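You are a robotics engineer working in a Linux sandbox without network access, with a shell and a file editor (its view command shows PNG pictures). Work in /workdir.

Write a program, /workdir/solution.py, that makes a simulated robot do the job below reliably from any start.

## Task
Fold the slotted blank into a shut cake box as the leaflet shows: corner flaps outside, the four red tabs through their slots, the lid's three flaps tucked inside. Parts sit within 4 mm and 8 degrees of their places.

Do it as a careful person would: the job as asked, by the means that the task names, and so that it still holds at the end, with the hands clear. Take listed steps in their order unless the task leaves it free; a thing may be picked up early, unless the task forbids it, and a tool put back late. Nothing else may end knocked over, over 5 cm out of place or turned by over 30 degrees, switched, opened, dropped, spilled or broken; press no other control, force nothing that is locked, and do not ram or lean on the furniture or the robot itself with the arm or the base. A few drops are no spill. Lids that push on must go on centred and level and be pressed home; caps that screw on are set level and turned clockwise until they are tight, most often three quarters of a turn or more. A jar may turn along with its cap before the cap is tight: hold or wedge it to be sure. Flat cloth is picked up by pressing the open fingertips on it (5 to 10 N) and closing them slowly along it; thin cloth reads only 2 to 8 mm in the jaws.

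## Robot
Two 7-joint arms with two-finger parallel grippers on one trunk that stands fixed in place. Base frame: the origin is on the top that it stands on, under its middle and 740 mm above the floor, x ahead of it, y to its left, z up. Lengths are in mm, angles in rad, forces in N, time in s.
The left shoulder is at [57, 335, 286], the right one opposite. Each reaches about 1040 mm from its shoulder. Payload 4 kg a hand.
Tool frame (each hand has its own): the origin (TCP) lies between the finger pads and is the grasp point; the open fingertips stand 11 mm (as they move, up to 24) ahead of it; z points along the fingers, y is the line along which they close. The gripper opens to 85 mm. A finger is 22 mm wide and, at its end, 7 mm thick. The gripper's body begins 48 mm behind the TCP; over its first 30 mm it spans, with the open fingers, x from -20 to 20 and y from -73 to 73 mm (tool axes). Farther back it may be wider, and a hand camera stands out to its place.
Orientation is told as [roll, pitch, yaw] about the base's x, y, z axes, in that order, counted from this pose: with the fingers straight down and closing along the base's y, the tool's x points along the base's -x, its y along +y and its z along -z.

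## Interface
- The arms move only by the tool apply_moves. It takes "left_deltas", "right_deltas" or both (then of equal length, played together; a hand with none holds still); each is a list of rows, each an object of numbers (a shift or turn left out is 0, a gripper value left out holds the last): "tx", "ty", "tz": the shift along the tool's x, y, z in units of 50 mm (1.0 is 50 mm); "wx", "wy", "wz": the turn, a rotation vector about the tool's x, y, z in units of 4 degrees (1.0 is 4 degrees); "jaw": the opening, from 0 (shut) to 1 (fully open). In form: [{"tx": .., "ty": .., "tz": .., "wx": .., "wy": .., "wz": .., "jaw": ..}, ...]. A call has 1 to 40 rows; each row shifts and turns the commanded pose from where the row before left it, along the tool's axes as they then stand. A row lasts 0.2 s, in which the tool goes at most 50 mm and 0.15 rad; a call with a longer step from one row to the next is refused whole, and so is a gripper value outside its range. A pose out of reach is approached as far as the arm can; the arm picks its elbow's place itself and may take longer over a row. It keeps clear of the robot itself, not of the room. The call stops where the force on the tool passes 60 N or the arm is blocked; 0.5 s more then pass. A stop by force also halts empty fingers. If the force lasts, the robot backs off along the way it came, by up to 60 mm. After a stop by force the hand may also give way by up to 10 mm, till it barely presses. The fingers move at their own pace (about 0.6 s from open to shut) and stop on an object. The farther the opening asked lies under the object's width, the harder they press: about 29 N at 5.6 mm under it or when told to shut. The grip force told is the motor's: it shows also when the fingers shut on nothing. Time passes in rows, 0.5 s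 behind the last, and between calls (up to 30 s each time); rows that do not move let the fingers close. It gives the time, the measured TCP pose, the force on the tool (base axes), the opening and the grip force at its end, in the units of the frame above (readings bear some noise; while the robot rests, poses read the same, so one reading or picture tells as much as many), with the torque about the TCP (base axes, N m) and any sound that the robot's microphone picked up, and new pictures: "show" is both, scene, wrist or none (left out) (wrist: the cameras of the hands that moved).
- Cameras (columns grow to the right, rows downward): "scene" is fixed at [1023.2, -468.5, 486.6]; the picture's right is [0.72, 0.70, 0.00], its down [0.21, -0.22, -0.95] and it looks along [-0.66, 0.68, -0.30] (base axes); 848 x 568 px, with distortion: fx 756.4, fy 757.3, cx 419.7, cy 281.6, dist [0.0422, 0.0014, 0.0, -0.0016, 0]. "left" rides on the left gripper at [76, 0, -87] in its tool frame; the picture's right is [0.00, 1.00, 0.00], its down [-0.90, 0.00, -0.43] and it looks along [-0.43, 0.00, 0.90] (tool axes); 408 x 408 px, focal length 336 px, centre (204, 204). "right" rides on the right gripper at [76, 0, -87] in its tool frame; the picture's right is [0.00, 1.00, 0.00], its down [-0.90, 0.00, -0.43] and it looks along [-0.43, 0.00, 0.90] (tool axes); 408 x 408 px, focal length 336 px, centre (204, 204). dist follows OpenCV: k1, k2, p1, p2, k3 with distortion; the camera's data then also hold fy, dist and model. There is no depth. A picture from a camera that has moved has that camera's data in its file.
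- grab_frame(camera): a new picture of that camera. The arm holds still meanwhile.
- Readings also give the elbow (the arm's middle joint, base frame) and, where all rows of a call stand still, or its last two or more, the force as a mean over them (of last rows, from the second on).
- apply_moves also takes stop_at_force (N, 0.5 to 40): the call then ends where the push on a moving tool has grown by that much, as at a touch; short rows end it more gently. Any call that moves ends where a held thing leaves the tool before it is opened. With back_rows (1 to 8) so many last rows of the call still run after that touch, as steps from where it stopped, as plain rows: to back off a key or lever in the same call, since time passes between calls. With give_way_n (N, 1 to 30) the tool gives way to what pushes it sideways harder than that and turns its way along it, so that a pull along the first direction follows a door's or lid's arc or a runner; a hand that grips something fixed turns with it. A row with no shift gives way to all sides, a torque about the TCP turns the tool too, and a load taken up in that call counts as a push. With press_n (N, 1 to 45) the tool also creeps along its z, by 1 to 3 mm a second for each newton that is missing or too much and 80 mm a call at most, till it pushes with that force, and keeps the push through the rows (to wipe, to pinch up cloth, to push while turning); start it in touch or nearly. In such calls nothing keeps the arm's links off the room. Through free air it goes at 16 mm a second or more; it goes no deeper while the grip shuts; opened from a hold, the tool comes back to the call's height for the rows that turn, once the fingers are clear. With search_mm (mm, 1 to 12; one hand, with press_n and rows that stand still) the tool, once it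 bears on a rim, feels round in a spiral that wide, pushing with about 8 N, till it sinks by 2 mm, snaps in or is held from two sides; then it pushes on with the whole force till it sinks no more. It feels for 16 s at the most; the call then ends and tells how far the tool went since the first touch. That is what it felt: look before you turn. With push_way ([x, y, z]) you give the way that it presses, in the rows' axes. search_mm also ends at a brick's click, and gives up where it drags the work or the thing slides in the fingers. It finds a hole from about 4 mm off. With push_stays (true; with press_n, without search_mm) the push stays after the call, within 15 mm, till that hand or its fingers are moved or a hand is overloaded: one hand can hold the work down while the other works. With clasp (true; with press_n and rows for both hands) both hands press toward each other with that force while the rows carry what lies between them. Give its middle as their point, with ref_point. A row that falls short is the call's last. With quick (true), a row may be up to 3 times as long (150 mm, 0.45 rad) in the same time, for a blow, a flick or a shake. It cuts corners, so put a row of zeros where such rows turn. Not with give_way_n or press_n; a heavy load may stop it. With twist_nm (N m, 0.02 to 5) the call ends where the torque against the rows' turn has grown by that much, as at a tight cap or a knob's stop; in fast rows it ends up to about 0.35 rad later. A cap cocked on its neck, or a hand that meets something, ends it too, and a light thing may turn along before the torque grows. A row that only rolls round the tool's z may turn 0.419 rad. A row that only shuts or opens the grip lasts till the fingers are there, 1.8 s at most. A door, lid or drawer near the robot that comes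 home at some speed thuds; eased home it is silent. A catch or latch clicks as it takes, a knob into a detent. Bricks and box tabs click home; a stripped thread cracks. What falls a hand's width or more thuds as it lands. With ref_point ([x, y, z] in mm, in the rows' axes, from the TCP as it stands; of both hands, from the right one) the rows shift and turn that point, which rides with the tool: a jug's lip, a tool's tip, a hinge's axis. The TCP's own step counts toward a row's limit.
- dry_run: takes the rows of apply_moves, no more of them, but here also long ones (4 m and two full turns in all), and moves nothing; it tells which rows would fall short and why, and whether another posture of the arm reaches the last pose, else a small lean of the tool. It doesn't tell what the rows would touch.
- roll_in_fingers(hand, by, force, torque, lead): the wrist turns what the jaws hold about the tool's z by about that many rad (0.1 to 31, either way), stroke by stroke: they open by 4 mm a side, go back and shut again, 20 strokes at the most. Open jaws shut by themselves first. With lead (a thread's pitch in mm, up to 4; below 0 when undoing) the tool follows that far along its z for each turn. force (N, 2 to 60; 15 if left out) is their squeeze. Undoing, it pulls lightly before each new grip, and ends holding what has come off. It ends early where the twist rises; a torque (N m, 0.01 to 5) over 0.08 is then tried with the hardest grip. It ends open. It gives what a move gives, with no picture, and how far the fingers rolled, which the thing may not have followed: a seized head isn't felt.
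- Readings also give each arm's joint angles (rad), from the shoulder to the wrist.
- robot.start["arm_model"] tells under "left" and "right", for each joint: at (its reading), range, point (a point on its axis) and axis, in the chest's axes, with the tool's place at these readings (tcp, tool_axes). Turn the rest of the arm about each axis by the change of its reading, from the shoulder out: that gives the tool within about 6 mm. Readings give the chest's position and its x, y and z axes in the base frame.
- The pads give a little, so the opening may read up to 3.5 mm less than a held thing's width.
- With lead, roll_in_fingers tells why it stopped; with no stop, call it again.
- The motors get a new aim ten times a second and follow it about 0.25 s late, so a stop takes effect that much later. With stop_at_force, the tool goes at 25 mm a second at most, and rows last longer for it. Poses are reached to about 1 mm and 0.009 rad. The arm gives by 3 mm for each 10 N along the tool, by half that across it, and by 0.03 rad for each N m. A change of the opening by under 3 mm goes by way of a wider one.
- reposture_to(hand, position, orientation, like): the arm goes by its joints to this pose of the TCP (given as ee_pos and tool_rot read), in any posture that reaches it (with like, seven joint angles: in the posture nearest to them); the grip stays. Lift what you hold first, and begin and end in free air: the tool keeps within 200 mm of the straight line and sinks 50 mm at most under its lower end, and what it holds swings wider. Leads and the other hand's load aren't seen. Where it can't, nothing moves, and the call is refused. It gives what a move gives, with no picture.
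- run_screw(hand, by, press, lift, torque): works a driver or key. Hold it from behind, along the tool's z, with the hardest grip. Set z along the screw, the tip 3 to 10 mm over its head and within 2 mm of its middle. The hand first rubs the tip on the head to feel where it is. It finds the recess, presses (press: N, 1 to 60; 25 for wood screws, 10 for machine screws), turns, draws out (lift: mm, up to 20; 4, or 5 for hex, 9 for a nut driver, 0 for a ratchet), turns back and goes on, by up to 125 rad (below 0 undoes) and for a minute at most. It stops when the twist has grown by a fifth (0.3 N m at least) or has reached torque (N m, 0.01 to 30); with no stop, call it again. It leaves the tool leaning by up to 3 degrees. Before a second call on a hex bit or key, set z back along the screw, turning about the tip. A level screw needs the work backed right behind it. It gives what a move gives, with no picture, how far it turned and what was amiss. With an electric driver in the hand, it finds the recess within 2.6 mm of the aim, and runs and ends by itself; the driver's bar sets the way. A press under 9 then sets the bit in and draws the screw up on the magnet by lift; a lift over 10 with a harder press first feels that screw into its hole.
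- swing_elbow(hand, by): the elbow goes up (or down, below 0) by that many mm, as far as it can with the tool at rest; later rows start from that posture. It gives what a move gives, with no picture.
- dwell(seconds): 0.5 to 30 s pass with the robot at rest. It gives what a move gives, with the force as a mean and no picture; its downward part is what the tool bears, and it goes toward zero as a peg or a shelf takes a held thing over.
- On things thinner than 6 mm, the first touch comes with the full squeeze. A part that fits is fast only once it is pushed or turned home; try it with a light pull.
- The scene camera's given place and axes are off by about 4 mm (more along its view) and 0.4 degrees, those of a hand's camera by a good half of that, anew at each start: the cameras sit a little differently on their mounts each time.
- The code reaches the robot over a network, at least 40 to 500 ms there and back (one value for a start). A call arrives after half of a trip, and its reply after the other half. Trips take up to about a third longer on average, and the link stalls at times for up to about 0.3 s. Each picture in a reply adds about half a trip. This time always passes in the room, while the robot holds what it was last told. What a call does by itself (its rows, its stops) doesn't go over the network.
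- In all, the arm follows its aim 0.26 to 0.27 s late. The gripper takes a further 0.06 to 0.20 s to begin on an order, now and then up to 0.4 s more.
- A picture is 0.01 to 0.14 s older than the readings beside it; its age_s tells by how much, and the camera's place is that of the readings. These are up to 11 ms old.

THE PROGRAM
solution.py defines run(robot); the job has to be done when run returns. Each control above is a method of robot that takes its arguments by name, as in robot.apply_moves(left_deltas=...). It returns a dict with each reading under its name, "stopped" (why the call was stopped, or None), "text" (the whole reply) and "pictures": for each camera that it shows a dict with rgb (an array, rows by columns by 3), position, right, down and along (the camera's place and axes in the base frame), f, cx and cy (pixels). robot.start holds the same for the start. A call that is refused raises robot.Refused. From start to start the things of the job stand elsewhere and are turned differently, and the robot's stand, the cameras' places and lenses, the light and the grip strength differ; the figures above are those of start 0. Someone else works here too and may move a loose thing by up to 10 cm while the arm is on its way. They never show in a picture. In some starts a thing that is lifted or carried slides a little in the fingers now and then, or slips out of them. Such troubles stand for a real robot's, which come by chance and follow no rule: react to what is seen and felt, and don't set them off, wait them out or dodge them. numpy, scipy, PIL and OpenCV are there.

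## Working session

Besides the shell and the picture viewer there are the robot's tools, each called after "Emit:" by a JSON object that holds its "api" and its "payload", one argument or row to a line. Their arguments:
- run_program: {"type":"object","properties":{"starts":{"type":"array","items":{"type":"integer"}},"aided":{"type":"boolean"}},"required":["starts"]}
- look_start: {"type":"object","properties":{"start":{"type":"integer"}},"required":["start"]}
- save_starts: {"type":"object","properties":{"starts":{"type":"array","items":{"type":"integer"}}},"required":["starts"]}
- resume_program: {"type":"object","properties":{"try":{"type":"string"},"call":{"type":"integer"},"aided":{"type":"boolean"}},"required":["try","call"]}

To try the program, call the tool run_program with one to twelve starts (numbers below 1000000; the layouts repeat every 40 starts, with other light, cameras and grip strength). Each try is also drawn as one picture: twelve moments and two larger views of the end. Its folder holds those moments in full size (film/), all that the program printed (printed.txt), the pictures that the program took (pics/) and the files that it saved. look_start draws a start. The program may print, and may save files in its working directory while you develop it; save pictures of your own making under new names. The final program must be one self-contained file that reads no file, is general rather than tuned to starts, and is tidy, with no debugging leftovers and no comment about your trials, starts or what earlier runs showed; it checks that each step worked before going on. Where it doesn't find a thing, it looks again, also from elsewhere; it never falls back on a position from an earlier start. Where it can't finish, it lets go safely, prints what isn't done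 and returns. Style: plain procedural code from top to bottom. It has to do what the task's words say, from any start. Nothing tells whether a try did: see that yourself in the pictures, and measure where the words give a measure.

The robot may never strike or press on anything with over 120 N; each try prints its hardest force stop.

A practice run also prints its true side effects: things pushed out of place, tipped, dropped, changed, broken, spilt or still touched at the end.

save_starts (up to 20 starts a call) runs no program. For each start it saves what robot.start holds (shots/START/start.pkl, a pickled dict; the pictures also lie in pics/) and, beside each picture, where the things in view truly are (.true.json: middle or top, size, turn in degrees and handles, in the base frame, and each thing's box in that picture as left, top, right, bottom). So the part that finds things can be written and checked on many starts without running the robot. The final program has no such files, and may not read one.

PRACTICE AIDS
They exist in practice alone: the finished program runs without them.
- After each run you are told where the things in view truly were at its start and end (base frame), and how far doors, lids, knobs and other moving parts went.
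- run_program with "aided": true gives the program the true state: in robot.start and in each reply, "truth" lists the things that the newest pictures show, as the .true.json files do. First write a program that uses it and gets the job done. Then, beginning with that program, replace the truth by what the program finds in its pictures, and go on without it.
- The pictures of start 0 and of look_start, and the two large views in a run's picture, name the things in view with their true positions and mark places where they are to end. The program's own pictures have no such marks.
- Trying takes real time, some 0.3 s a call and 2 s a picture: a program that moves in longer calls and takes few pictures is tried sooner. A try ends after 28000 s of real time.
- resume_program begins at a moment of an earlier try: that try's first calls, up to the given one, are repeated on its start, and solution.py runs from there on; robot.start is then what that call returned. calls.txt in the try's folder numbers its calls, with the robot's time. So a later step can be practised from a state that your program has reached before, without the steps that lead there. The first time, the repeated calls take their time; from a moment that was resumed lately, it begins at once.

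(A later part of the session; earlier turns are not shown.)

```bash
cd /workdir && cat src/h_eye.py src/h_card.py; ls; ls runs | tail -15; cat src/sm src/lg
```

```text
# ---------------------------------------------------------------- pictures

# Colours as log(red / green), log(blue / green), counted from those of the table's top.
PALETTE = {'table': (0, 0), 'white': (0.05, 0.02), 'floor': (0.10, -0.11), 'card': (0.20, -0.30), 'mast': (0, 0.16)}
NOTHING, TAN, GREEN, RED, PRINTED, CUT = range(6)
CAMERAS = ('scene', *HANDS)
CAMERA_MOUNT = pose([75.7, 0, -86.9], np.array([[0, -0.9027, -0.4303], [1, 0, 0], [0, -0.4303, 0.9027]]))
LENS = {camera: {'tints': np.zeros((200, 200), 'f4'), 'error': np.zeros(6)} for camera in CAMERAS}


def step_up(values, middle, width):
    return np.clip(0.5 + (values - middle) / width, 0, 1)


def tints_of(rgb, blur):
    logs = np.log(cv2.GaussianBlur(rgb, (0, 0), blur) + 4)
    return logs[..., ::2] - logs[..., 1:2]


def colour_cast(view):
    """The table's colour in a view's camera: the shift that best lays the palette over all that it has seen.
    A hand's camera goes by the spots where the scene camera sees the bare table."""
    usable = ((view['fingers'] | view['arms']) == 0) & (view['rgb'].max(-1) > 35) & (view['rgb'].max(-1) < 250)
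    tints, lens = tints_of(view['rgb'], 1.6), LENS[view['camera']]
    if view['camera'] in HANDS:
        pixels, depths = project(view, ROOM['bare'])
        tints, usable = sample(tints, pixels), (sample(usable.astype('f4'), pixels) > 0.9) & (depths > 50)
    lens['tints'] += np.histogram2d(*tints[usable].T, bins=200, range=[(-1, 1)] * 2)[0]
    shares = cv2.GaussianBlur(lens['tints'] + 5 * LENS['scene']['tints'] / LENS['scene']['tints'].sum(), (0, 0), 1) ** 0.4
    match = sum(np.roll(shares, np.rint(-100 * np.array(tint)).astype(int), (0, 1)) * (1 + (name == 'table'))
                for name, tint in PALETTE.items())
    return np.array(np.unravel_index(np.argmax(match), match.shape), 'f4') / 100 - 0.995


def camera_pose(view):
    error = LENS[view['camera']]['error']
    return view['pose'] @ pose(error[:3], Rotation.from_rotvec(error[3:], degrees=True).as_matrix())


def project(view, points):
    """The pixels of some points, and how far ahead of the camera they lie."""
    camera = camera_pose(view)
    local = (points - camera[:3, 3]) @ camera[:3, :3]
    return view['f'] * local[..., :2] / np.maximum(local[..., 2:], 1) + view['centre'], local[..., 2]


def sample(image, pixels):
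    """An image's values at an array of pixels; 0 outside of it."""
    flat = pixels.reshape(-1, 2).astype('f4').clip(-9, 9999)
    rows = np.pad(flat, ((0, 512 - len(flat) % 512), (0, 0))).reshape(-1, 512, 2)
    values = cv2.remap(image, rows, None, cv2.INTER_LINEAR)
    return values.reshape(-1, *image.shape[2:])[:len(flat)].reshape(*pixels.shape[:-1], *image.shape[2:])


def finger_mask(view, hand):
    """The pixels that a hand's fingers and their links cover."""
    mask, half, tip = np.zeros(view['rgb'].shape[:2], 'u1'), ARM[hand]['gap'] / 2, fingertips_ahead(ARM[hand]['gap'])
    finger = [(11.5, half - 1, tip + 0.5), (11.5, half + 8, tip + 0.5), (13, half + 14, tip - 9), (13, half + 16, tip - 46),
              (11.5, half - 1, tip - 46)]
    links = [(20, half, tip - 44), (20, half + 20, tip - 44), (20, 74, tip - 80), (20, 0, tip - 84)]
    for part, side in itertools.product((finger, links), (1, -1)):
        corners = [(face * x, side * y, z) for x, y, z in part for face in (1, -1)]
        pixels, depths = project(view, moved(ARM[hand]['measured'], corners))
        if depths.min() > 10:
            cv2.fillConvexPoly(mask, cv2.convexHull(np.rint(pixels).astype('i4')), 1)
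    return mask


def ball_mask(view, centres, radii):
    mask = np.zeros(view['rgb'].shape[:2], 'u1')
    for pixel, depth, radius in zip(*project(view, centres), radii):
        if depth > radius + 5:
            stretch = np.sqrt(1 + ((pixel - view['centre']) ** 2).sum() / view['f'] ** 2)
            size = stretch * view['f'] * radius / np.sqrt(depth ** 2 - radius ** 2)
            if stretch < 2.5:
                cv2.circle(mask, pixel.astype(int).tolist(), int(size), 1, -1)
    return mask


def take_view(picture, camera):
    """A picture without its distortion, with the camera's data and with what the robot hides of it."""
    rgb, f, centre = np.ascontiguousarray(picture['rgb']), picture['f'], np.array([picture['cx'], picture['cy']])
    if picture.get('dist') is not None:
        lens = [np.array([[f, 0, centre[0]], [0, fy, centre[1]], [0, 0, 1]]) for fy in (picture['fy'], f)]
        rgb = cv2.undistort(rgb, lens[0], np.array(picture['dist'], float), None, lens[1])
    view = {'camera': camera, 'f': f, 'centre': centre - 0.5, 'rgb': rgb.astype('f4'),
            'pose': pose(picture['position'], np.column_stack([picture[name] for name in ('right', 'down', 'along')]))}
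    if camera in HANDS:
        view['pose'][:3, 3] = (ARM[camera]['measured'] @ CAMERA_MOUNT)[:3, 3]
    view['fingers'] = finger_mask(view, 'left') | finger_mask(view, 'right')
    view['arms'] = np.max([ball_mask(view, standing_balls(hand)[FINGER_BALLS - 2:], RADII[FINGER_BALLS - 2:] + 5)
                           for hand in HANDS if hand != camera], 0)
    return view


def develop(view):
    """Adds how much each pixel looks like card, like the table or like the floor, and whether it is in plain sight."""
    cast = colour_cast(view)
    soft, (warm, blue) = tints_of(view['rgb'], 1.6) - cast, np.moveaxis(tints_of(view['rgb'], 0.7) - cast, -1, 0)
    free = 1 - view['fingers']
    red, green = free * step_up(warm, 0.55, 0.3), free * step_up(-warm, 0.3, 0.3)
    tan = free * step_up(1.55 * warm - 2.3 * blue, 0.67, 0.3) * (1 - red) * (1 - green)
    lit = free * (view['rgb'][..., 1] > 30 + 35 * view['arms']) * (LENS[view['camera']]['tints'].sum() > 90)
    for name, reach in (('table', 0.024), ('floor', 0.035)):
        view[name] = lit * step_up(-np.linalg.norm(soft - np.float32(PALETTE[name]), axis=-1), -reach, 0.012)
    hidden = view['fingers'] | view['arms'] | ball_mask(view, ROOM['screens'], np.full(len(ROOM['screens']), 1.8 * CELL))
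    view['looks'] = np.dstack([1 - tan - green - red, tan, green, red])
    view['open'] = np.maximum.reduce([1 - hidden, view['table'], view['floor'], 1 - view['looks'][..., NOTHING]])
    if view['camera'] == 'scene':
        pixels, depths = project(view, GRID[:, :, 0])
        ROOM['bare'] = GRID[:, :, 0][ndimage.binary_erosion((sample(view['table'], pixels) > 0.9) & (depths > 50))]
    return view


# ---------------------------------------------------------------- seeing the card

NAMES = list(PANELS)
CREASES = NAMES[1:]
LOCKING = ['front wall', 'back wall'] + [name for name in CREASES if 'corner' in name]
HALF_THICK = 0.8
CANVAS_LOW, CANVAS_SIZE, CANVAS_SCALE = np.array([-75, -65]), np.array([780, 760]), 4
MIDDLES = np.array([DOTS[name].mean(0) for name in NAMES], 'f4')


def paint(name):
    """A panel's looks on its inner face, on its outer face and on its cut edge."""
    faces = np.zeros((3, *CANVAS_SIZE[::-1]), 'u1')
    outline = np.array(PANELS[name][4])
    holes = [[(y, 8.7), (y + 7.7, 8.7), (y + 7.7, 30.3), (y, 30.3)] for y in (-32.9, 25.2) if name in ('left wall', 'right wall')]
    holes += [[(9 * np.cos(a), 66.2 - 7 * np.sin(a)) for a in np.linspace(0, np.pi, 9)]] * (name == 'front wall')
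    for face, look in zip(faces, (TAN, {'base': TAN, 'lid': PRINTED, 'back wall': PRINTED}.get(name, GREEN), CUT)):
        for polygon, value in [(outline, look)] + [(hole, NOTHING) for hole in holes]:
            cv2.fillPoly(face, [np.rint((np.array(polygon) - CANVAS_LOW) * CANVAS_SCALE).astype('i4')], value)
    if name.endswith('tab'):
        faces[:2, ndimage.binary_erosion(faces[2], iterations=CANVAS_SCALE) & np.roll(faces[2] > 0, 11, 0)] = RED
    return faces


def rim(name):
    """Points on a panel's outline, the outline's direction there, and the number of each point's side."""
    corners, rows = np.pad(np.array(PANELS[name][4], float), ((0, 0), (0, 1))), []
    for side, (a, b) in enumerate(zip(corners, np.roll(corners, -1, 0))):
        count = int(np.linalg.norm(b - a) / 4) + 1
        rows += [(*(a + (b - a) * share), *unit(b - a), side) for share in (np.arange(count) + 0.5) / count]
    return np.array(rows)


def rides_on(name, crease):
    return name == crease or name != 'base' and rides_on(PANELS[name][0], crease)


FACES = np.array([paint(name) for name in NAMES])
RIM = np.vstack([np.pad(rim(name), ((0, 0), (0, 1)), constant_values=index) for index, name in enumerate(NAMES)])
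RIM_PANEL = RIM[:, 7].astype(int)
RIM_SIDE = 10 * RIM_PANEL + RIM[:, 6].astype(int)
RIDES = np.array([[rides_on(name, crease) for crease in CREASES] for name in NAMES], int)


def frames_at(place, shape):
    return on_table(place) @ np.array(list(panel_frames(shape).values()))


def cast(view, pixels, frames, panels=np.arange(len(NAMES))):
    """What these pixels should show of some panels, and how far ahead of the camera it lies."""
    local = (np.linalg.inv(frames[panels]) @ camera_pose(view)).astype('f4')
    rays = np.pad((pixels.reshape(-1, 2) - view['centre']) / view['f'], ((0, 0), (0, 1)), constant_values=1).astype('f4')
    looks, depths = np.zeros(len(rays), 'u1'), np.full(len(rays), np.inf, 'f4')
    for panel, camera in zip(panels, local):
        eye, ways = camera[:3, 3], rays @ camera[:3, :3].T
        outer = int(eye[2] < 0)
        near, far = ((HALF_THICK * sign * (1 - 2 * outer) - eye[2]) / (ways[:, 2] + 1e-9) for sign in (1, -1))
        closest = ways @ (MIDDLES[panel] - eye) / (ways ** 2).sum(1)
        for face, depth in ((outer, near), (2, np.minimum(np.maximum(closest, near), far))):
            spots = (eye[:2] + depth[:, None] * ways[:, :2] - CANVAS_LOW) * CANVAS_SCALE + 0.5
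            hits = np.flatnonzero((depth > 0) & (depth < depths) & (spots > 0).all(1) & (spots < CANVAS_SIZE).all(1))
            shown = FACES[panel, face, spots[hits, 1].astype(int), spots[hits, 0].astype(int)]
            hits = hits[shown > 0]
            looks[hits], depths[hits] = shown[shown > 0], depth[hits]
    return looks.reshape(pixels.shape[:-1]), depths.reshape(pixels.shape[:-1])


def likeness(view, pixels, plain=1.0):
    """How well some pixels fit each look. Those that show neither card, table nor floor fit no card by so much."""
    looks = sample(view['looks'], pixels)
    if plain < 1:
        looks[..., NOTHING] = np.maximum(sample(view['table'], pixels) + sample(view['floor'], pixels),
                                         plain * looks[..., NOTHING] * sample(view['open'], pixels))
    either = looks[..., TAN, None] + looks[..., GREEN, None]
    return np.concatenate([looks, either, np.maximum(either, plain)], -1)


def picked(scores, looks):
    return np.take_along_axis(scores, looks[..., None].astype(int), -1)[..., 0]


def lid_lies_flat(shape):
    return shape['tipped'] == shape['back wall']


def with_crease(shape, crease, angle):
    """A shape with one crease turned. Only the tabs can keep some creases near the square, and then they
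    are square. While the lid lies on the table, the back crease tips the tray."""
    angle = 90 if crease in LOCKING and angle > 81 else 0 if crease == 'back wall' and angle < 10 else min(max(angle, -2), 128)
    return {**shape, crease: angle, **({'tipped': angle} if crease == 'back wall' and lid_lies_flat(shape) else {})}


def riders(crease):
    """The way in which each panel goes round with a crease: 1, 0 or -1."""
    return RIDES[:, CREASES.index(crease)] - 1 * (crease == 'back wall' and lid_lies_flat(BOX['shape']))


def is_fixed(crease):
    """Whether a tab or the table holds a crease at the angle believed."""
    shape = BOX['shape']
    return (crease in LOCKING and shape[crease] == 90 or crease == 'lid' and lid_lies_flat(shape)
            or crease == 'back wall' and shape[crease] == 0)


# What is believed, as one vector with a covariance: the place, the creases, and each camera's error.
FIRST_CAMERA = 3 + len(CREASES)
FIRST_DOUBT = np.r_[8, 8, 4, [1.5] * len(CREASES), [4, 4, 7, 0.4, 0.4, 0.4], [2.5, 2.5, 2.5, 0.25, 0.25, 0.25] * 2]
DRIFT = np.r_[0.2, 0.2, 0.1, [0.4] * len(CREASES), [0.1, 0.1, 0.1, 0.01, 0.01, 0.01] * 3]
DOUBT = {'covariance': np.diag(FIRST_DOUBT ** 2), 'unseen': {}}
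ANGLES = np.arange(0.0, 130, 3)


def belief():
    return np.r_[BOX['place'], [BOX['shape'][name] for name in CREASES], *[LENS[camera]['error'] for camera in CAMERAS]]


def believe(vector):
    BOX['place'] = vector[:3].copy()
    for crease, angle in zip(CREASES, vector[3:FIRST_CAMERA].tolist()):
        if not is_fixed(crease):
            BOX['shape'] = with_crease(BOX['shape'], crease, angle)
    for camera, error in zip(CAMERAS, vector[FIRST_CAMERA:].reshape(-1, 6)):
        LENS[camera]['error'] = error.copy()


def doubt(mm=0.0, creases=()):
    """Widens the doubt about the place, and marks creases as having to be seen anew."""
    extra = np.r_[mm, mm, mm / 2, [8 if name in creases else min(mm, 2) for name in CREASES], [0] * 18]
    DOUBT['covariance'] = DOUBT['covariance'] + np.diag(extra ** 2)
    DOUBT['unseen'].update({name: np.zeros(len(ANGLES)) for name in CREASES if name in creases})


def too_small(view):
    return [name for name in CREASES if name.endswith('tab') and view['camera'] == 'scene']


def visible_edges(view, skipped=()):
    """Points on the card's edges that a view should show: their pixels and normals, the looks expected across
    them, how the belief moves them, and their weights."""
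    frames, camera = frames_at(BOX['place'], BOX['shape']), camera_pose(view)
    points = moved(frames[RIM_PANEL], RIM[:, None, :3])[:, 0]
    pixels, depths = project(view, points)
    along = project(view, moved(frames[RIM_PANEL], RIM[:, None, :3] + RIM[:, None, 3:6])[:, 0])[0] - pixels
    normals = unit(along[:, ::-1] * [1, -1])
    shown = (depths > 40) & (sample(view['open'], pixels[:, None] + np.array([[-5], [0], [5]]) * normals[:, None]).min(1) > 0.5)
    shown &= np.linalg.norm(along, axis=1) * depths / view['f'] > 0.2
    shown &= ~np.any([riders(name)[RIM_PANEL] for name in (*skipped, *too_small(view))], 0)
    shown[shown] = cast(view, pixels[shown], frames)[1] > depths[shown] - 5
    expected = np.zeros((len(points), 15), 'u1')
    expected[shown] = cast(view, pixels[shown, None] + np.linspace(-3.5, 3.5, 15)[:, None] * normals[shown, None], frames)[0]
    shown &= (expected[:, :, None] != expected[:, None]).mean((1, 2)) > 0.25
    points, pixels, depths, normals, expected = (array[shown] for array in (points, pixels, depths, normals, expected))
    local = (points - camera[:3, 3]) @ camera[:3, :3]
    pull = np.c_[normals, -(normals * local[:, :2]).sum(1) / depths] * (view['f'] / depths)[:, None]
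    push, jacobian = pull @ camera[:3, :3].T, np.zeros((len(points), len(FIRST_DOUBT)))
    jacobian[:, :3] = np.c_[push[:, :2], np.radians(np.cross(points - [*BOX['place'][:2], 0], push)[:, 2])]
    for index, (crease, frame) in enumerate(zip(CREASES, frames[1:]), 3):
        turning = np.cross(points - frame[:3, 3], push) @ np.cross(frame[:3, 1], frame[:3, 2])
        jacobian[:, index] = np.radians(turning) * riders(crease)[RIM_PANEL[shown]] * (not is_fixed(crease))
    first = FIRST_CAMERA + 6 * CAMERAS.index(view['camera'])
    jacobian[:, first:first + 6] = np.c_[-pull, np.radians(np.cross(pull, local))]
    sharing = np.bincount(RIM_SIDE[shown])[RIM_SIDE[shown]]
    return pixels, normals, expected, jacobian, 1 / (0.5 ** 2 + sharing * (0.3 ** 2 + (0.35 * view['f'] / depths) ** 2))


def match_profiles(view, pixels, normals, expected, reach):
    """Slides the looks expected across some edges along their normals. Colours tell which edge it is; as
    they bleed into shadows, the contrast then tells just where it lies. Returns offsets, and which were found."""
    steps = np.arange(-2 * reach - 6, 2 * reach + 7) / 2
    lines = pixels[:, None] + np.arange(-2 * reach - 13, 2 * reach + 14)[:, None] / 2 * normals[:, None]
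    scores = likeness(view, lines)
    match = np.mean([picked(scores[:, k:k + len(steps)], expected[:, k, None]) for k in range(15)], 0)
    rough = np.argmax(match - 0.12 * np.abs(steps) / reach, 1)
    colours = np.lib.stride_tricks.sliding_window_view(sample(view['rgb'], lines), 15, 1)
    parts = (expected[..., None] == np.arange(CUT + 1)).astype('f4')
    parts = (parts - parts.mean(1, keepdims=True)) / np.sqrt(parts.sum(1, keepdims=True) + 0.5)
    contrast = np.sqrt(((colours @ parts[:, None]) ** 2).sum((2, 3)))
    near = (np.abs(steps - steps[rough, None]) <= 3) & (match > match.max(1, keepdims=True) - 0.35)
    best = np.argmax(contrast * near, 1).clip(1, len(steps) - 2)
    before, peak, after = contrast[np.arange(len(best))[:, None], best[:, None] + [-1, 0, 1]].T
    offsets = steps[best] + 0.25 * ((after - before) / np.maximum(2 * peak - before - after, 1e-3)).clip(-2, 2)
    return offsets, (match.max(1) > 0.72) & (peak >= np.maximum(before, after)) & (peak > 8) & (np.abs(offsets) < reach)


def fit_edges(view, prior, reaches, skipped=()):
    """Moves the belief to suit a view's edges. Returns the new covariance, and which edge points then fit."""
    trust = np.linalg.inv(DOUBT['covariance'])
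    for reach in reaches:
        *profiles, jacobian, weights = visible_edges(view, skipped)
        offsets, found = match_profiles(view, *profiles, reach)
        change, start = np.zeros(len(prior)), belief()
        for scale in np.geomspace(reach, 1 + reach / 8, 6):
            firm = weights * found / (1 + ((offsets - jacobian @ change) / scale) ** 2) ** 2
            sureness = trust + jacobian.T * firm @ jacobian
            change = np.linalg.solve(sureness, jacobian.T @ (firm * offsets) + trust @ (prior - start))
        believe(start + change)
    return np.linalg.inv(sureness), found & (np.abs(offsets - jacobian @ change) < 1.8)


def pixels_round(view, points, most):
    """A grid over the part of a view that some points take up, and the area that each grid point stands for."""
    pixels, depths = project(view, points)
    size = np.array(view['open'].shape[::-1]) - 1
    low, high = (pixels.min(0) - 3).clip(0, size), (pixels.max(0) + 3).clip(0, size)
    step = max(1.0, np.sqrt(np.prod(high - low) / most))
    grid = np.moveaxis(np.mgrid[low[0]:high[0]:step, low[1]:high[1]:step], 0, -1).reshape(-1, 2)
    return grid[:len(grid) * (depths.min() > 20)], step ** 2


def scan_crease(view, crease):
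    """For each angle of a crease, how many of a view's pixels would show what they do."""
    moving = np.flatnonzero(riders(crease))
    sweep = [frames_at(BOX['place'], with_crease(BOX['shape'], crease, angle)) for angle in ANGLES]
    reached = np.vstack([moved(frames[panel], DOTS[NAMES[panel]][::2]) for frames in sweep[::4] for panel in moving])
    pixels, area = pixels_round(view, reached, 3000)
    scores = likeness(view, pixels, 0.4 * (view['camera'] in HANDS))
    others, behind = cast(view, pixels, sweep[0], np.flatnonzero(riders(crease) == 0))
    drawn = [cast(view, pixels, frames, moving) for frames in sweep]
    return area * np.array([picked(scores, np.where(depths < behind, looks, others)).sum() for looks, depths in drawn])


def scan_creases(view):
    """Turns each crease to the angle that the pictures speak for. Returns those that were turned."""
    turned = []
    for crease in CREASES:
        if crease == 'lid' and is_fixed(crease) or crease in too_small(view):
            continue
        scores, off = scan_crease(view, crease), np.abs(ANGLES - BOX['shape'][crease])
        if crease in DOUBT['unseen']:
            scores = DOUBT['unseen'][crease] = DOUBT['unseen'][crease] + scores
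        slack = 4 + 250 / DOTS[crease][:, 1].max()
        needed = 30 + 0.05 * np.ptp(scores) if crease in DOUBT['unseen'] else 80 + 270 * (view['camera'] in HANDS) + 0.25 * np.ptp(scores)
        if scores.max() - scores[off <= slack].max() > needed:
            best = ANGLES[np.argmax(scores - 0.002 * np.ptp(scores) * off)]
            note('      scan', view['camera'], crease, '%.0f -> %.0f' % (BOX['shape'][crease], best), 'gain %.0f of %.0f' % (scores.max() - scores[off <= slack].max(), np.ptp(scores)))
            BOX['shape'] = with_crease(BOX['shape'], crease, float(best))
            doubt(0, [crease])
            DOUBT['unseen'][crease] = scores
            turned.append(crease)
    return turned


def crease_is_plain(crease):
    """Whether the pictures rule out every far angle of a crease and pin its edges down."""
    scores, length = DOUBT['unseen'][crease], DOTS[crease][:, 1].max()
    off, index = np.abs(ANGLES - BOX['shape'][crease]), 3 + CREASES.index(crease)
    spread = np.sqrt(DOUBT['covariance'][index, index]) * (not is_fixed(crease))
    return scores[off < 5].max() - scores[off > 12 + 300 / length].max() > 30 and spread < 0.6 + 50 / length


def agreement(view):
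    """How many pixels in the card's outline show what they should, and how many something else for sure."""
    pixels, area = pixels_round(view, moved(on_table(BOX['place']), card_dots(BOX['shape'])[::3]), 6000)
    looks, scores = cast(view, pixels, frames_at(BOX['place'], BOX['shape']))[0], likeness(view, pixels, 0)
    agree = picked(scores, looks)[looks > 0].sum()
    return area * agree, area * (scores[looks > 0, :PRINTED].sum() - agree)


def observe(view, scan):
    """Takes a view into the belief, unless it gainsays it. Returns whether it did."""
    prior, before = belief(), (dict(BOX['shape']), dict(DOUBT['unseen']))
    DOUBT['covariance'] = DOUBT['covariance'] + np.diag(DRIFT ** 2)
    fit_edges(view, prior, (18, 8), DOUBT['unseen'])
    for crease in scan_creases(view) if scan else ():
        prior[3 + CREASES.index(crease)] = BOX['shape'][crease]
    covariance, fitting = fit_edges(view, prior, (10, 5, 3))
    agree, clash = agreement(view)
    note_fit(view, fitting, agree, clash)
    if clash > 0.1 * agree + 150 or fitting.sum() < 0.4 * len(fitting) - 12:
        believe(prior)
        BOX['shape'], DOUBT['unseen'] = before
        return False
    DOUBT['covariance'] = covariance
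    DOUBT['unseen'] = {crease: scores for crease, scores in DOUBT['unseen'].items() if not crease_is_plain(crease)}
    return True
mk.sh
pics
runs
shots
solution.py
src
start0
work
036_start33
036_start9
037_start0
037_start1
037_start28
037_start33
037_start9
038_start33
039_start1
039_start10
039_start14
039_start28
039_start5
039_start9
040_start9
#!/usr/bin/env python
"""sm RUN : one compact line per job for each start of a run"""
import sys,glob,re
S={'side_wall_job':'W','tab_job':'t','loosen_flap_job':'o','front_corner_job':'F','back_corner_job':'B','lid_flap_job':'D','set_down_job':'S','lid_job':'L'}
for d in sorted(sum([glob.glob(f'/workdir/runs/{r}*') for r in sys.argv[1:]],[])):
    out=[];last=None;true='';n={'scan':0,'MISFIT':0,'REFUSED':0,'look_closer':0,'FORCE':0,'resync':0};real=''
    for l in open(d+'/log.txt'):
        w=l.split()
        if len(w)<3: continue
        for k in n: n[k]+=k in w
        if w[2] in S:
            part=w[3:-2];last=''.join(x[0] for x in part);out.append(f'{S[w[2]]}{w[0]}:{last}')
            if w[2]=='set_down_job': last='bw'
        elif w[2]=='carry': out.append('>' if 'pinch' in w else '~')
        elif 'click' in l and out: out[-1]+='*'
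        elif w[2] in('TRUE','STATE'):
            if w[2]=='STATE': real=w[-1];seen=l
            else: true=l
            m=last and re.search(r' %s(-?\d+)'%last,l)
            if m and (w[2]=='TRUE' or not true): out[-1]+=m.group(1);last=None
        elif w[2]=='TROUBLE': out.append('!%s[%s]'%(w[0],' '.join(w[3:])[:60]))
        elif w[2]=='room' and len(out)>0: out.append('SURVEY')
        elif 'Error' in l: out.append(l.strip()[:80])
    print('##',d.split('/')[-1],' '.join(out),{k:v for k,v in n.items() if v},'real',real);print('   ',(true or seen).split(']')[-1].strip())
#!/bin/bash
# lg DIR [from call] [to call] : brief log
awk -v a=${2:-0} -v b=${3:-9999} '$1+0>=a && $1+0<=b' /workdir/runs/$1/log.txt | grep -v " see \| leg \|route\|STATE\|candidate\|posture" | sed 's/ corner flap/ cf/; s/  */ /g' | cut -c1-150
```

```bash
cd /workdir/runs && awk '$1+0>=365 && $1+0<=440' 039_start28/log.txt | cut -c1-190
```

```text
366 1125       leg left off 0.43 [ 0.43  0.2   0.13 -0.02  0.1   0.37  0.03] None
369 1133     see aim left ok 133/164 clash 0.04 shift [-0.4  0.6 -0. ] err [-0.1 -0.1  0. ]  unseen bw
370 1138     heard: click
374 1141   way left 36 32 32 1 F [-7. -1.  1.]
376 1144       scan left back wall 90 -> 66 gain 1252 of 14770
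376 1144     see inspect left MISFIT 91/224 clash 0.12 shift [0. 0. 0.] err [-1.7 -1.4  0.3]  unseen bw blcf
376 1144       route left 5 5
383 1163     see inspect right ok 330/396 clash 0.01 shift [-0.1 -2.  -0.7] err [-0.7  0.2 -0.3] tf-3 unseen bw blcf
386 1173     see take_stock scene ok 7/7 clash 0.01 shift [ 0.6  0.1 -0.1] err [-0.1  0.2 -0.5] tf-3 unseen bw blcf
390 1188     see look_closer left ok 174/235 clash 0.00 shift [-0.9 -0.6 -0. ] err [-1.  -0.2 -0.4] tf-3 unseen bw blcf
395 1206     see look_closer left ok 196/282 clash 0.00 shift [0.8 0.1 0.1] err [-0.2  0.1 -0.2] tf-3 unseen bw blcf
397 1213 STATE [136. 128.  45.] t90 fw90 bw90 l0 tf13 lw92 ldf13 flcf90 flt85 blcf90 blt88 rw91 rdf15 frcf90 frt86 brcf48 brt88 real 1434
397 1213  TRUE [136. 128.  45.  90.] fw90 bw90 l-0 tf16 lw92 ldf14 flcf90 flt89 blcf91 blt88 rw90 rdf14 frcf90 frt89 brcf49 brt88
397 1213 back_corner_job back right corner flap left 0.99
400 1223     see aim right ok 210/275 clash 0.02 shift [0.4 0.5 0.3] err [0.3 0.6 0.1] tf-4 lw4
403 1227   way right front wall [-45.  88. 120.] [ 0.  0. -1.] F [-4. -2. 15.]
407 1233     see aim left MISFIT 96/171 clash 0.56 shift [0. 0. 0.] err [0.6 0.4 0.2] tf-4 lw4
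407 1233 TROUBLE the blank is not where it was
413 1248     see take_stock scene ok 17/18 clash 0.03 shift [2.1 0.2 2.1] err [2.3 1.4 2.3] tf-4 lw4
413 1248 STATE [138. 129.  47.] t90 fw90 bw90 l0 tf12 lw95 ldf11 flcf90 flt85 blcf90 blt88 rw88 rdf14 frcf90 frt86 brcf48 brt88 real 1480
413 1248  TRUE [136. 128.  45.  91.] fw90 bw90 l0 tf16 lw92 ldf14 flcf90 flt89 blcf91 blt88 rw90 rdf14 frcf90 frt89 brcf49 brt88
413 1248 back_corner_job back right corner flap left 1.11
416 1257     see aim right ok 230/245 clash 0.03 shift [-3.4 -1.2 -2.2] err [-1.1  0.1  0.1] tf-4 lw4
419 1261   way right front wall [-45.  88. 120.] [ 0.  0. -1.] F [-2. -4. 16.]
422 1266     see aim left MISFIT 99/174 clash 0.57 shift [0. 0. 0.] err [-1.3 -0.3 -0.2] tf-4 lw4
422 1266 TROUBLE the blank is not where it was
428 1278     see take_stock scene ok 54/56 clash 0.01 shift [1.6 2.1 0.4] err [0.4 2.3 0.5] tf-4 lw4
428 1278 STATE [137. 130.  45.] t90 fw90 bw90 l0 tf12 lw95 ldf11 flcf90 flt85 blcf90 blt88 rw91 rdf15 frcf90 frt86 brcf52 brt88 real 1514
428 1278  TRUE [136. 128.  45.  91.] fw90 bw90 l0 tf16 lw92 ldf14 flcf90 flt89 blcf91 blt88 rw90 rdf14 frcf90 frt89 brcf49 brt88
428 1278 back_corner_job back right corner flap left 1.23
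431 1287     see aim right ok 238/248 clash 0.03 shift [-1.3 -1.9 -0.3] err [-0.8  0.4  0.2] brcf10 tf-4 lw4
434 1292   way right front wall [-45.  88. 120.] [ 0.  0. -1.] F [-2. -4. 16.]
437 1297     see aim left MISFIT 93/178 clash 0.54 shift [0. 0. 0.] err [-1.  -0.1 -0.1] brcf10 tf-4 lw4
437 1297 TROUBLE the blank is not where it was
```

```bash
cd /workdir/runs && awk '$1+0>=95' 039_start14/log.txt | cut -c1-190; sed -n '128,145p' 039_start14/calls.txt | cut -c1-220; cat ../src/t15.py ../src/t16.py; ls 039_start14 | head -20
```

```text
 95  403     see inspect right ok 237/278 clash 0.01 shift [-1.  -1.6 -0.6] err [0.2 0.6 0.1] frt6
 98  411     see inspect left ok 71/79 clash 0.00 shift [-0.6 -0.2 -0.3] err [-0.1 -0.  -0.2] frt6
100  418     see take_stock scene ok 266/288 clash 0.01 shift [ 0.1 -0.2  0.1] err [-0.1 -0.2 -0. ] frt7
100  418 STATE [  95. -191.   95.] t0 fw12 bw0 l0 tf16 lw90 ldf15 flcf9 flt16 blcf10 blt13 rw92 rdf14 frcf9 frt23 brcf10 brt18 real 483
100  418  TRUE [  95. -191.   95.   -0.] fw12 bw-0 l0 tf16 lw90 ldf14 flcf10 flt16 blcf10 blt16 rw91 rdf14 frcf10 frt16 brcf10 brt16
100  418 tab_job front left tab right 1.19
102  425     see aim left ok 70/83 clash 0.00 shift [ 0.4  0.6 -0. ] err [ 0.4  0.4 -0.1] frt7
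105  430   way left base [ 32. -38.  -2.] [ 0.  0. -1.] F [ 6.  0. 20.]
107  436     see aim right ok 169/185 clash 0.03 shift [ 0.4 -1.7 -0.3] err [ 0.4  0.2 -0.3] frt7
108  442   way right 0 -32 1 F [-1.  0.  1.]
110  445     see inspect right ok 158/192 clash 0.03 shift [ 0.4 -0.5  0.1] err [ 0.7  0.6 -0. ] flcf4 frt7
113  454     see inspect left ok 78/84 clash 0.00 shift [-0.6  0.2  0.1] err [ 0.1 -0.4  0. ] flcf4 frt7
115  459     see take_stock scene ok 262/289 clash 0.01 shift [-0.1  0.2 -0. ] err [-0.1 -0.2  0. ] flcf4 frt7
115  459 STATE [  95. -192.   95.] t0 fw10 bw0 l0 tf16 lw90 ldf15 flcf9 flt90 blcf10 blt13 rw92 rdf14 frcf10 frt23 brcf10 brt18 real 533
115  459  TRUE [  95. -192.   95.    0.] fw10 bw-0 l-0 tf16 lw90 ldf14 flcf5 flt90 blcf10 blt16 rw91 rdf14 frcf10 frt16 brcf10 brt16
115  459 tab_job front right tab left 1.05
117  468     see aim right ok 203/287 clash 0.01 shift [0.1 1.1 0.1] err [0.1 0.9 0.1] frt7
120  472   way right base [-32. -32.   2.] [ 0.   0.6 -0.8] F [ 1. -2. 22.]
122  482     see aim left ok 161/183 clash 0.02 shift [-0.7  0.3 -0.1] err [0.3 1.3 0. ] frt7
123  487   way left 0 -16 1 F [1. 0. 1.]
125  490     see inspect left ok 189/221 clash 0.02 shift [-0.1 -0.7 -0.1] err [ 0.3  0.8 -0.1] frcf5
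128  502     see inspect right ok 197/270 clash 0.01 shift [-0.2  0.1  0.1] err [ 0.1  0.9 -0. ] frcf4
130  509     see take_stock scene ok 256/288 clash 0.01 shift [ 0.1 -0.6  0. ] err [0.2 0.3 0. ] frcf4
130  509 STATE [  95. -192.   95.] t0 fw10 bw0 l0 tf16 lw90 ldf15 flcf6 flt89 blcf10 blt13 rw92 rdf14 frcf8 frt93 brcf11 brt19 real 598
130  509  TRUE [  94. -192.   95.   -0.] fw10 bw0 l-0 tf16 lw90 ldf14 flcf5 flt90 blcf10 blt16 rw91 rdf14 frcf5 frt90 brcf10 brt16
130  509 carry left pinch [  95. -192.   95.] -> [  45. -142.  -85.]
133  522     see aim left ok 150/165 clash 0.00 shift [-0.3 -0.7 -0.1] err [-0.1 -0.4 -0.1] frcf4
134  525   way left right wall 15 0 -1 F [ 1. -0. -0.]
136  535 TROUBLE the left hand was stopped: stopped in row 5 (left hand): the arm was blocked (arm near the other arm); the commanded pose is now the measured one
139  541 end t0 fw9 bw0 l0 tf16 lw90 ldf15 flcf6 flt89 blcf8 blt13 rw92 rdf14 frcf8 frt92 brcf11 brt18
128 501.9 s apply_moves
129 508.8 s reposture_to
130 508.9 s grab_frame
131 515.4 s apply_moves
132 520.9 s reposture_to
133 522.0 s apply_moves
134 525.3 s apply_moves
135 532.8 s apply_moves
136 534.6 s apply_moves
137 536.1 s apply_moves
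138 538.5 s reposture_to
139 540.8 s reposture_to
from t_eye import *
d=sys.argv[1];ims=[]
for c in sys.argv[2:]:
    for f in sorted(glob.glob(f'../runs/{d}/shot_{int(c):03d}_*.pkl')):
        s=shot(f);im=s['picture']['rgb'][...,::-1];im=cv2.resize(im,(int(im.shape[1]*408/im.shape[0]),408));im=im.copy();cv2.putText(im,f.split('shot_')[1][:-4],(4,20),0,.6,(0,255,255),2);ims.append(im)
cv2.imwrite('../work/v.png',np.hstack(ims))
from t_eye import *
def load(d,c):
    for name,value in pickle.loads(zlib.decompress(open(f'../runs/{d}/state_{c:03d}.z','rb').read())).items():
        globals().setdefault(name,{}).update(value)
    ROOM['bare']=KEEP['bare'];set_room(*[np.unpackbits(b)[:GRID_SIZE.prod()].reshape(GRID_SIZE).astype(bool) for b in KEEP['room'][:2]],KEEP['room'][2]);set_parking()
calls.txt
film
film.png
log.txt
map1.png
map2.png
pics
printed.txt
shot_000_left.pkl
shot_000_right.pkl
shot_000_scene.pkl
shot_004_left.pkl
shot_006_left.pkl
shot_008_left.pkl
shot_010_left.pkl
shot_012_right.pkl
shot_014_right.pkl
shot_016_right.pkl
shot_018_right.pkl
shot_020_scene.pkl
```

```bash
cd /workdir/src && python t15.py 039_start28 400 407 413 && cat t_eye.py
```

```text
import sys,os,pickle,zlib,time,glob,json
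os.chdir('/workdir/src')
for f in 'a_geo b_arm c_room d_move e_ways f_jobs g_plan h_eye h_card h_room h_look'.split():
    if os.path.exists(f+'.py'): exec(compile(open(f+'.py').read(),f+'.py','exec'))
DBG={}
def note(*a,**k): print(*a)
def note_way(ways,*name): ways[-1]['name']=name
np.set_printoptions(suppress=True,precision=2,linewidth=170)
sys.path.insert(0,'../work');from room import things
def fresh():
    for c in CAMERAS: LENS[c].update(tints=np.zeros((200,200),'f4'),error=np.zeros(6))
def start(n):
    fresh();s=pickle.load(open(f'../shots/{n}/start.pkl','rb'));s['time']=0;take_readings(s)
    for h in HANDS: ARM[h].update(tool=ARM[h]['measured'],opening=85,way=None,since=0)
    return s,[take_view(s['pictures'][c],c) for c in CAMERAS]
def shot(f):
    s=pickle.load(open(f,'rb'));s['picture']['rgb']=cv2.imdecode(np.frombuffer(s['picture']['rgb'],'u1'),1)
    for h in HANDS: ARM[h].update(s['arms'][h])
    return s
def montage(ims,cols,name='../work/v.png'):
    ims=list(ims)+[0*ims[0]]*(-len(ims)%cols);cv2.imwrite(name,np.vstack([np.hstack(ims[i:i+cols]) for i in range(0,len(ims),cols)]))
def brief(n): return ''.join(w[0] for w in n.split())
FIT={}
def note_fit(v,f,a,c): FIT.update(t='%d/%d clash %.2f'%(f.sum(),len(f),c/max(a,1)),share=f.mean() if len(f) else 1,clash=c/max(a,1))
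def note_room(local,things,views): DBG.update(local=local,things=things)
def room_picture(n,size=2):
    h=(DBG['things']*(GRID[...,2]+10)).max(2);im=np.dstack([(ROOM['table'][...,0]>0)*90+0*h,h*.9,h*.9]).astype('u1');im[in_walls(DBG['local'][:,:,10])]=(60,60,60);im[(gap_to_stand(GRID[:,:,5])<0)]=(255,0,255)
    im=cv2.resize(im[::-1,::-1],None,fx=size,fy=size,interpolation=0).copy()
    def P(p): return [int((150.5-(p[1]+750)/10)*size),int((105.5-(p[0]+350)/10)*size)]
    if BOX['place'] is not None:
        for p in moved(on_table(BOX['place']),card_dots(BOX['shape'])[::4]): cv2.circle(im,P(p),1,(0,140,255),-1)
    for t in things(n%40).values():
        if 'leaflet' in t['name']: cv2.polylines(im,[np.array([P(p) for p in moved(on_table([*t['centre'][:2],t['yaw']]),[(210,98,0),(210,-98,0),(-210,-98,0),(-210,98,0)])])],True,(0,0,255))
        if 'shirt' in t['name']: cv2.circle(im,P(t['centre']),10*size,(0,200,0))
    for h in HANDS: cv2.circle(im,P(ARM[h]['parking']),0) if 0 else cv2.circle(im,P(ARM[h]['parking'][:3,3]),4,(255,255,255),-1)
    cv2.putText(im,str(n),(4,20),0,.6,(255,255,255),2);return im
```

View /workdir/work/v.png

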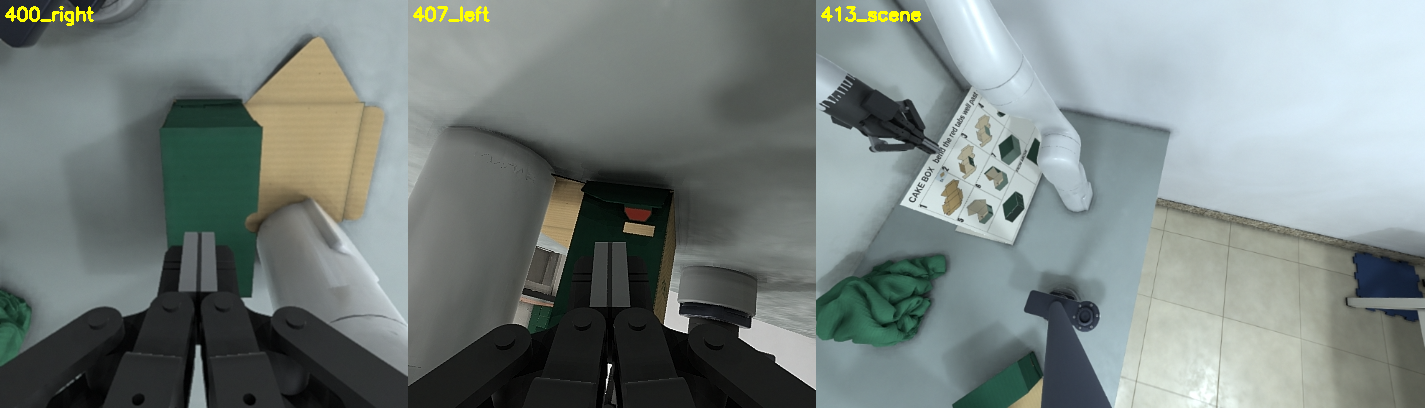

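```bash
cd /workdir && cat > solution.py <<'EOF'
def run(robot):
    s = robot.start
    print(s['text'][:1500])
    r = robot.grab_frame(camera='scene')
EOF
```

```text
(no output)
```

Emit:
{"api": "resume_program", "payload": {
  "try": "039_start14",
  "call": 136
}}

```text
start 14: the program ran to its end; ended at 535 s after 1 calls; force stops 0; side effects: none; picture: runs/041_start14/film.png
truly, at the start (base frame, mm): sturdy cake box middle [53.0, 130.0, 1.0], turned 175.0 degrees; sturdy cake box back left tab middle [151.0, 40.0, 8.0], turned to 16.0 degrees (shut 84.0, open 0.0); sturdy cake box left wall middle [155.0, 121.0, 9.0], turned to 14.0 degrees (shut 90.0, open 0.0); sturdy cake box back left corner flap middle [129.0, 29.0, 3.0], turned to 10.0 degrees (shut 90.0, open 0.0); sturdy cake box front left tab middle [165.0, 198.0, 12.0], turned to 16.0 degrees (shut 84.0, open 0.0); sturdy cake box left dust flap middle [122.0, -65.0, 6.0], turned to 14.0 degrees (shut 90.0, open 0.0); sturdy cake box front left corner flap middle [146.0, 214.0, 10.0], turned to 10.0 degrees (shut 90.0, open 0.0)
truly, at the end (base frame, mm): sturdy cake box middle [44.0, -142.0, 1.0], turned -85.0 degrees; sturdy cake box right wall middle [50.0, -211.0, 35.0], turned to 89.8 degrees (shut 90.0, open 0.0); sturdy cake box back right tab middle [134.0, -240.0, 8.0], turned to 16.0 degrees (shut 84.0, open 0.0); sturdy cake box back right corner flap middle [145.0, -218.0, 3.0], turned to 10.0 degrees (shut 90.0, open 0.0); sturdy cake box front right corner flap middle [-40.0, -235.0, 8.0], turned to 4.8 degrees (shut 90.0, open 0.0); sturdy cake box back wall middle [138.0, -134.0, 1.0], turned to -0.0 degrees (shut 90.0, open 0.0);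 sturdy cake box left wall middle [38.0, -74.0, 35.0], turned to 89.8 degrees (shut 90.0, open 0.0); sturdy cake box front wall middle [-49.0, -151.0, 7.0], turned to 10.2 degrees (shut 90.0, open 0.0); sturdy cake box back left corner flap middle [129.0, -50.0, 3.0], turned to 10.0 degrees (shut 90.0, open 0.0); sturdy cake box right dust flap middle [240.0, -212.0, 6.0], turned to 14.0 degrees (shut 90.0, open 0.0); sturdy cake box back left tab middle [115.0, -30.0, 8.0], turned to 16.0 degrees (shut 84.0, open 0.0); sturdy cake box front left corner flap middle [-56.0, -66.0, 8.0], turned to 5.2 degrees (shut 90.0, open 0.0); sturdy cake box lid middle [231.0, -125.0, 1.0], turned to -0.0 degrees (shut 90.0, open 0.0); sturdy cake box left dust flap middle [224.0, -39.0, 6.0], turned to 14.0 degrees (shut 90.0, open 0.0); sturdy cake box tuck flap middle [301.0, -119.0, 3.0], turned to 16.0 degrees (shut 90.0, open 0.0)
truly, parts that move: sturdy cake box back left tab turns from 84 (shut) to 0 (open) degrees: 16 at the start, 16 to 16 on the way, 16 at the end; sturdy cake box left wall turns from 90 (shut) to 0 (open) degrees: 14 at the start, 13.9 to 164.3 on the way, 89.8 at the end; sturdy cake box back left corner flap turns from 90 (shut) to 0 (open) degrees: 10 at the start, 10 to 10 on the way, 10 at the end; sturdy cake box front left tab turns from 84 (shut) to 0 (open) degrees: 16 at the start, 16 to 172 on the way, 89.6 at the end; sturdy cake box left dust flap turns from 90 (shut) to 0 (open) degrees: 14 at the start, 14 to 14 on the way, 14 at the end; sturdy cake box front left corner flap turns from 90 (shut) to 0 (open) degrees: 10 at the start, -0.9 to 10 on the way, 5.2 at the end; sturdy cake box front wall turns from 90 (shut) to 0 (open) degrees: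 12 at the start, 8.9 to 12 on the way, 10.2 at the end; sturdy cake box back wall turns from 90 (shut) to 0 (open) degrees: -0 at the start, -0 to 0.2 on the way, -0 at the end
time: 534.6
left_ee_pos: [64.1, -211.0, 103.3]
left_tool_rot: [-0.004, -0.002, 0.091]
left_wrist_force: [0.4, 0.9, 0.1]
left_torque: [-0.01, 0.03, -0.01]
left_opening: 26.2
left_finger_force: 0.1
left_joint angles: [1.133, 0.909, -0.826, 1.428, 0.707, 1.114, 0.969]
left_elbow: [204.1, 34.3, 549.1]
left hand out of reach, approached as far as the arm can: row 5 (row 5: the arm would meet the other arm; short by 19.0 mm and 0.0 rad)
right_ee_pos: [324.8, -260.3, 320.1]
right_tool_rot: [-0.053, -0.413, -3.014]
right_wrist_force: [1.1, 0.9, 0.4]
right_torque: [0.02, 0.01, 0.0]
right_opening: 0.1
right_finger_force: 33.5
right_joint angles: [0.143, 0.23, -0.038, 1.639, -0.065, 1.682, -0.059]
right_elbow: [155.0, -321.9, 695.5]
left joints allow a turn about the tool's z of: [2.269, -0.175]
chest position: [-0.1, -0.1, 285.7]
chest axes: [[1.0, 0.0, 0.0], [0.0, 1.0, 0.0], [0.0, 0.0, 1.0]]
stops so far: 1
stopped in row 5 (left hand): the arm was blocked (arm near the other arm); the commanded pose is now the measured one
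```

```bash
cd /workdir/src && cat t13.py t12.py ed.py; head -30 ../runs/039_start9/log.txt | cut -c1-170; ls ../runs/039_start9 ../runs/037_start9 | head -50; grep -h " room " ../runs/*start9/log.txt ../runs/*start36/log.txt 2>/dev/null | cut -c1-100
```

```text
from t_eye import *
import t_eye
t_eye.note=lambda *a,**k:0
ims=[]
for d in sys.argv[1:]:
    fs=sorted(glob.glob(f'../runs/{d}/shot_*.pkl'),key=lambda f:(f.split('shot_')[1][:3],'scene' not in f));fresh();V=[];BOX.update(place=None,shape=dict(FLAT));DOUBT.update(covariance=np.diag(FIRST_DOUBT**2),unseen={})
    for f in fs[:12]:
        s=shot(f);V.append(take_view(s['picture'],s['camera']))
        if len(V)==3: hands=[ARM[h]['measured'][:3,3] for h in HANDS];map_room(V,[],hands)
        elif len(V)>3: develop(V[-1])
    fr=V[-1:]+V[3:-1];fr=[develop(v) for v in fr]
    best = sorted(fr, key=lambda view: -(view['camera'] == 'scene') - view['looks'][..., TAN].mean())[:4];find_blank(best,[(tannest_spot(fr),BOX['shape'])])
    map_room(V[:3]+fr,fr,hands);n=int(d.split('start')[1]);ims.append(room_picture(n,3))
    L=things(n%40).get('cake box leaflet')
    if L:
        for sg in (1,):
            xs,zs=np.meshgrid(np.arange(-208,209,16),np.arange(14,268,10));pts=moved(on_table([*L['centre'][:2],L['yaw']]),np.c_[xs.ravel(),sg*(-98+zs.ravel()*150/265),zs.ravel()]);g=room_map('things',pts)
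            print(n,sg,'board outside map: max %.0f share %.3f'%(g.max(),(g>8).mean()),np.c_[xs.ravel(),zs.ravel()][np.argmax(g)],[int((sample(clear_pixels(v,k>2),project(v,pts)[0])>.9)[project(v,pts)[1]>30].sum()) for k,v in enumerate(V[:3]+fr)])
    pickle.dump([(v['rgb'],clear_pixels(v,True)) for v in fr],open('../work/clear%d.pkl'%n,'wb'))
montage(ims,3)
from t_eye import *
import t_eye
t_eye.note=lambda *a,**k: a[1]=='left' and print(*a)
for n in map(int,sys.argv[1:]):
    BOX.update(place=None,shape=dict(FLAT));s,views=start(n);map_room(views,[],[ARM[h]['tool'][:3,3] for h in HANDS])
    for h in HANDS:
        arm=ARM[h];room = trace(h, arm['joints'], arm['tool'], [(arm['tool'], FULLY_OPEN, FAST)], room='fixed')[0];z0=arm['tool'][2,3]
        for rise in np.arange(320 - arm['tool'][2, 3], 10, -20):
            path = [(pose(rise * Z) @ arm['tool'], FULLY_OPEN, FAST)];r,q=trace(h, arm['joints'], arm['tool'], path, room='fixed')
            if r >= min(room, 0.1):
                arm.update(joints=q,tool=path[0][0],measured=path[0][0],elbow=forward(h,q)[1]);break
    for h in sorted(HANDS, key=lambda hand: apart(ARM[hand]['tool'], ARM[OTHER[hand]]['parking'])[0]):
        arm=ARM[h];goal=usual_posture(h,arm['parking'])[0];dots=cKDTree([-999*Z]);t=time.time();rs=[find_route(h,arm['joints'],goal) for _ in range(5)];r=rs[0]
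        if h=='left': print(n,h,arm['tool'][:3,3].round(),'q',arm['joints'].round(1),'->',goal.round(1),'gaps',posture_gaps(h,np.array([arm['joints'],goal]),dots).round(),[r and len(r) for r in rs],'%.1fs'%(time.time()-t),flush=True)
        if r: arm.update(joints=goal,tool=arm['parking'],measured=arm['parking'],elbow=forward(h,goal)[1])
def sub(f,a,b,n=1):
    s=open(f).read();assert a in s,(f,a);open(f,'w').write(s.replace(a,b) if n==0 else s.replace(a,b,n))
def between(f,a,b,new):
    s=open(f).read();i=s.index(a);j=s.index(b,i) if b else len(s);open(f,'w').write(s[:i]+new+s[j:])
  0    0 room 3 views, origin in table frame [-192. -136.    0.] yaw 45
  0    0 posture left -35 True [325. 260. 320.] [-0.1  0.4 -0.9] 0.8
  0    0 posture right 0 False [ 325. -260.  320.] [-0.4  0.  -0.9] 2.3
  4   16       leg left off 0.26 [ 0.19 -0.02  0.26 -0.   -0.01  0.    0.15] stopped (left hand): the arm was blocked (upper arm on something outside); the commanded pose
../runs/037_start9:
calls.txt
film
film.png
log.txt
map1.png
map2.png
pics
printed.txt
shot_000_left.pkl
shot_000_right.pkl
shot_000_scene.pkl
shot_007_left.pkl
shot_009_left.pkl
shot_011_left.pkl
shot_013_left.pkl
shot_015_right.pkl
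shot_017_right.pkl
shot_019_right.pkl
shot_021_right.pkl
shot_023_scene.pkl
shot_026_left.pkl
shot_030_left.pkl
shot_032_left.pkl
shot_034_left.pkl
shot_037_right.pkl
shot_039_right.pkl
shot_041_right.pkl
shot_043_right.pkl
shot_047_left.pkl
shot_053_right.pkl
shot_057_right.pkl
shot_060_left.pkl
shot_063_scene.pkl
shot_067_left.pkl
shot_070_left.pkl
shot_075_scene.pkl
shot_078_left.pkl
shot_084_right.pkl
shot_088_right.pkl
shot_091_left.pkl
shot_093_scene.pkl
shot_095_right.pkl
shot_101_left.pkl
shot_104_left.pkl
shot_108_right.pkl
shot_110_scene.pkl
shot_113_left.pkl
shot_119_right.pkl
shot_122_right.pkl
  0    0 room 3 views, origin in table frame [-192. -136.    0.] yaw 45
  0    0 room 3 views, origin in table frame [-192. -136.    0.] yaw 45
 22  130 room 12 views, origin in table frame [-200. -160.    0.] yaw 46
  0    0 room 3 views, origin in table frame [-192. -136.    0.] yaw 45
 23  132 room 12 views, origin in table frame [-200. -160.    0.] yaw 46
  0    0 room 3 views, origin in table frame [-192. -136.    0.] yaw 45
```

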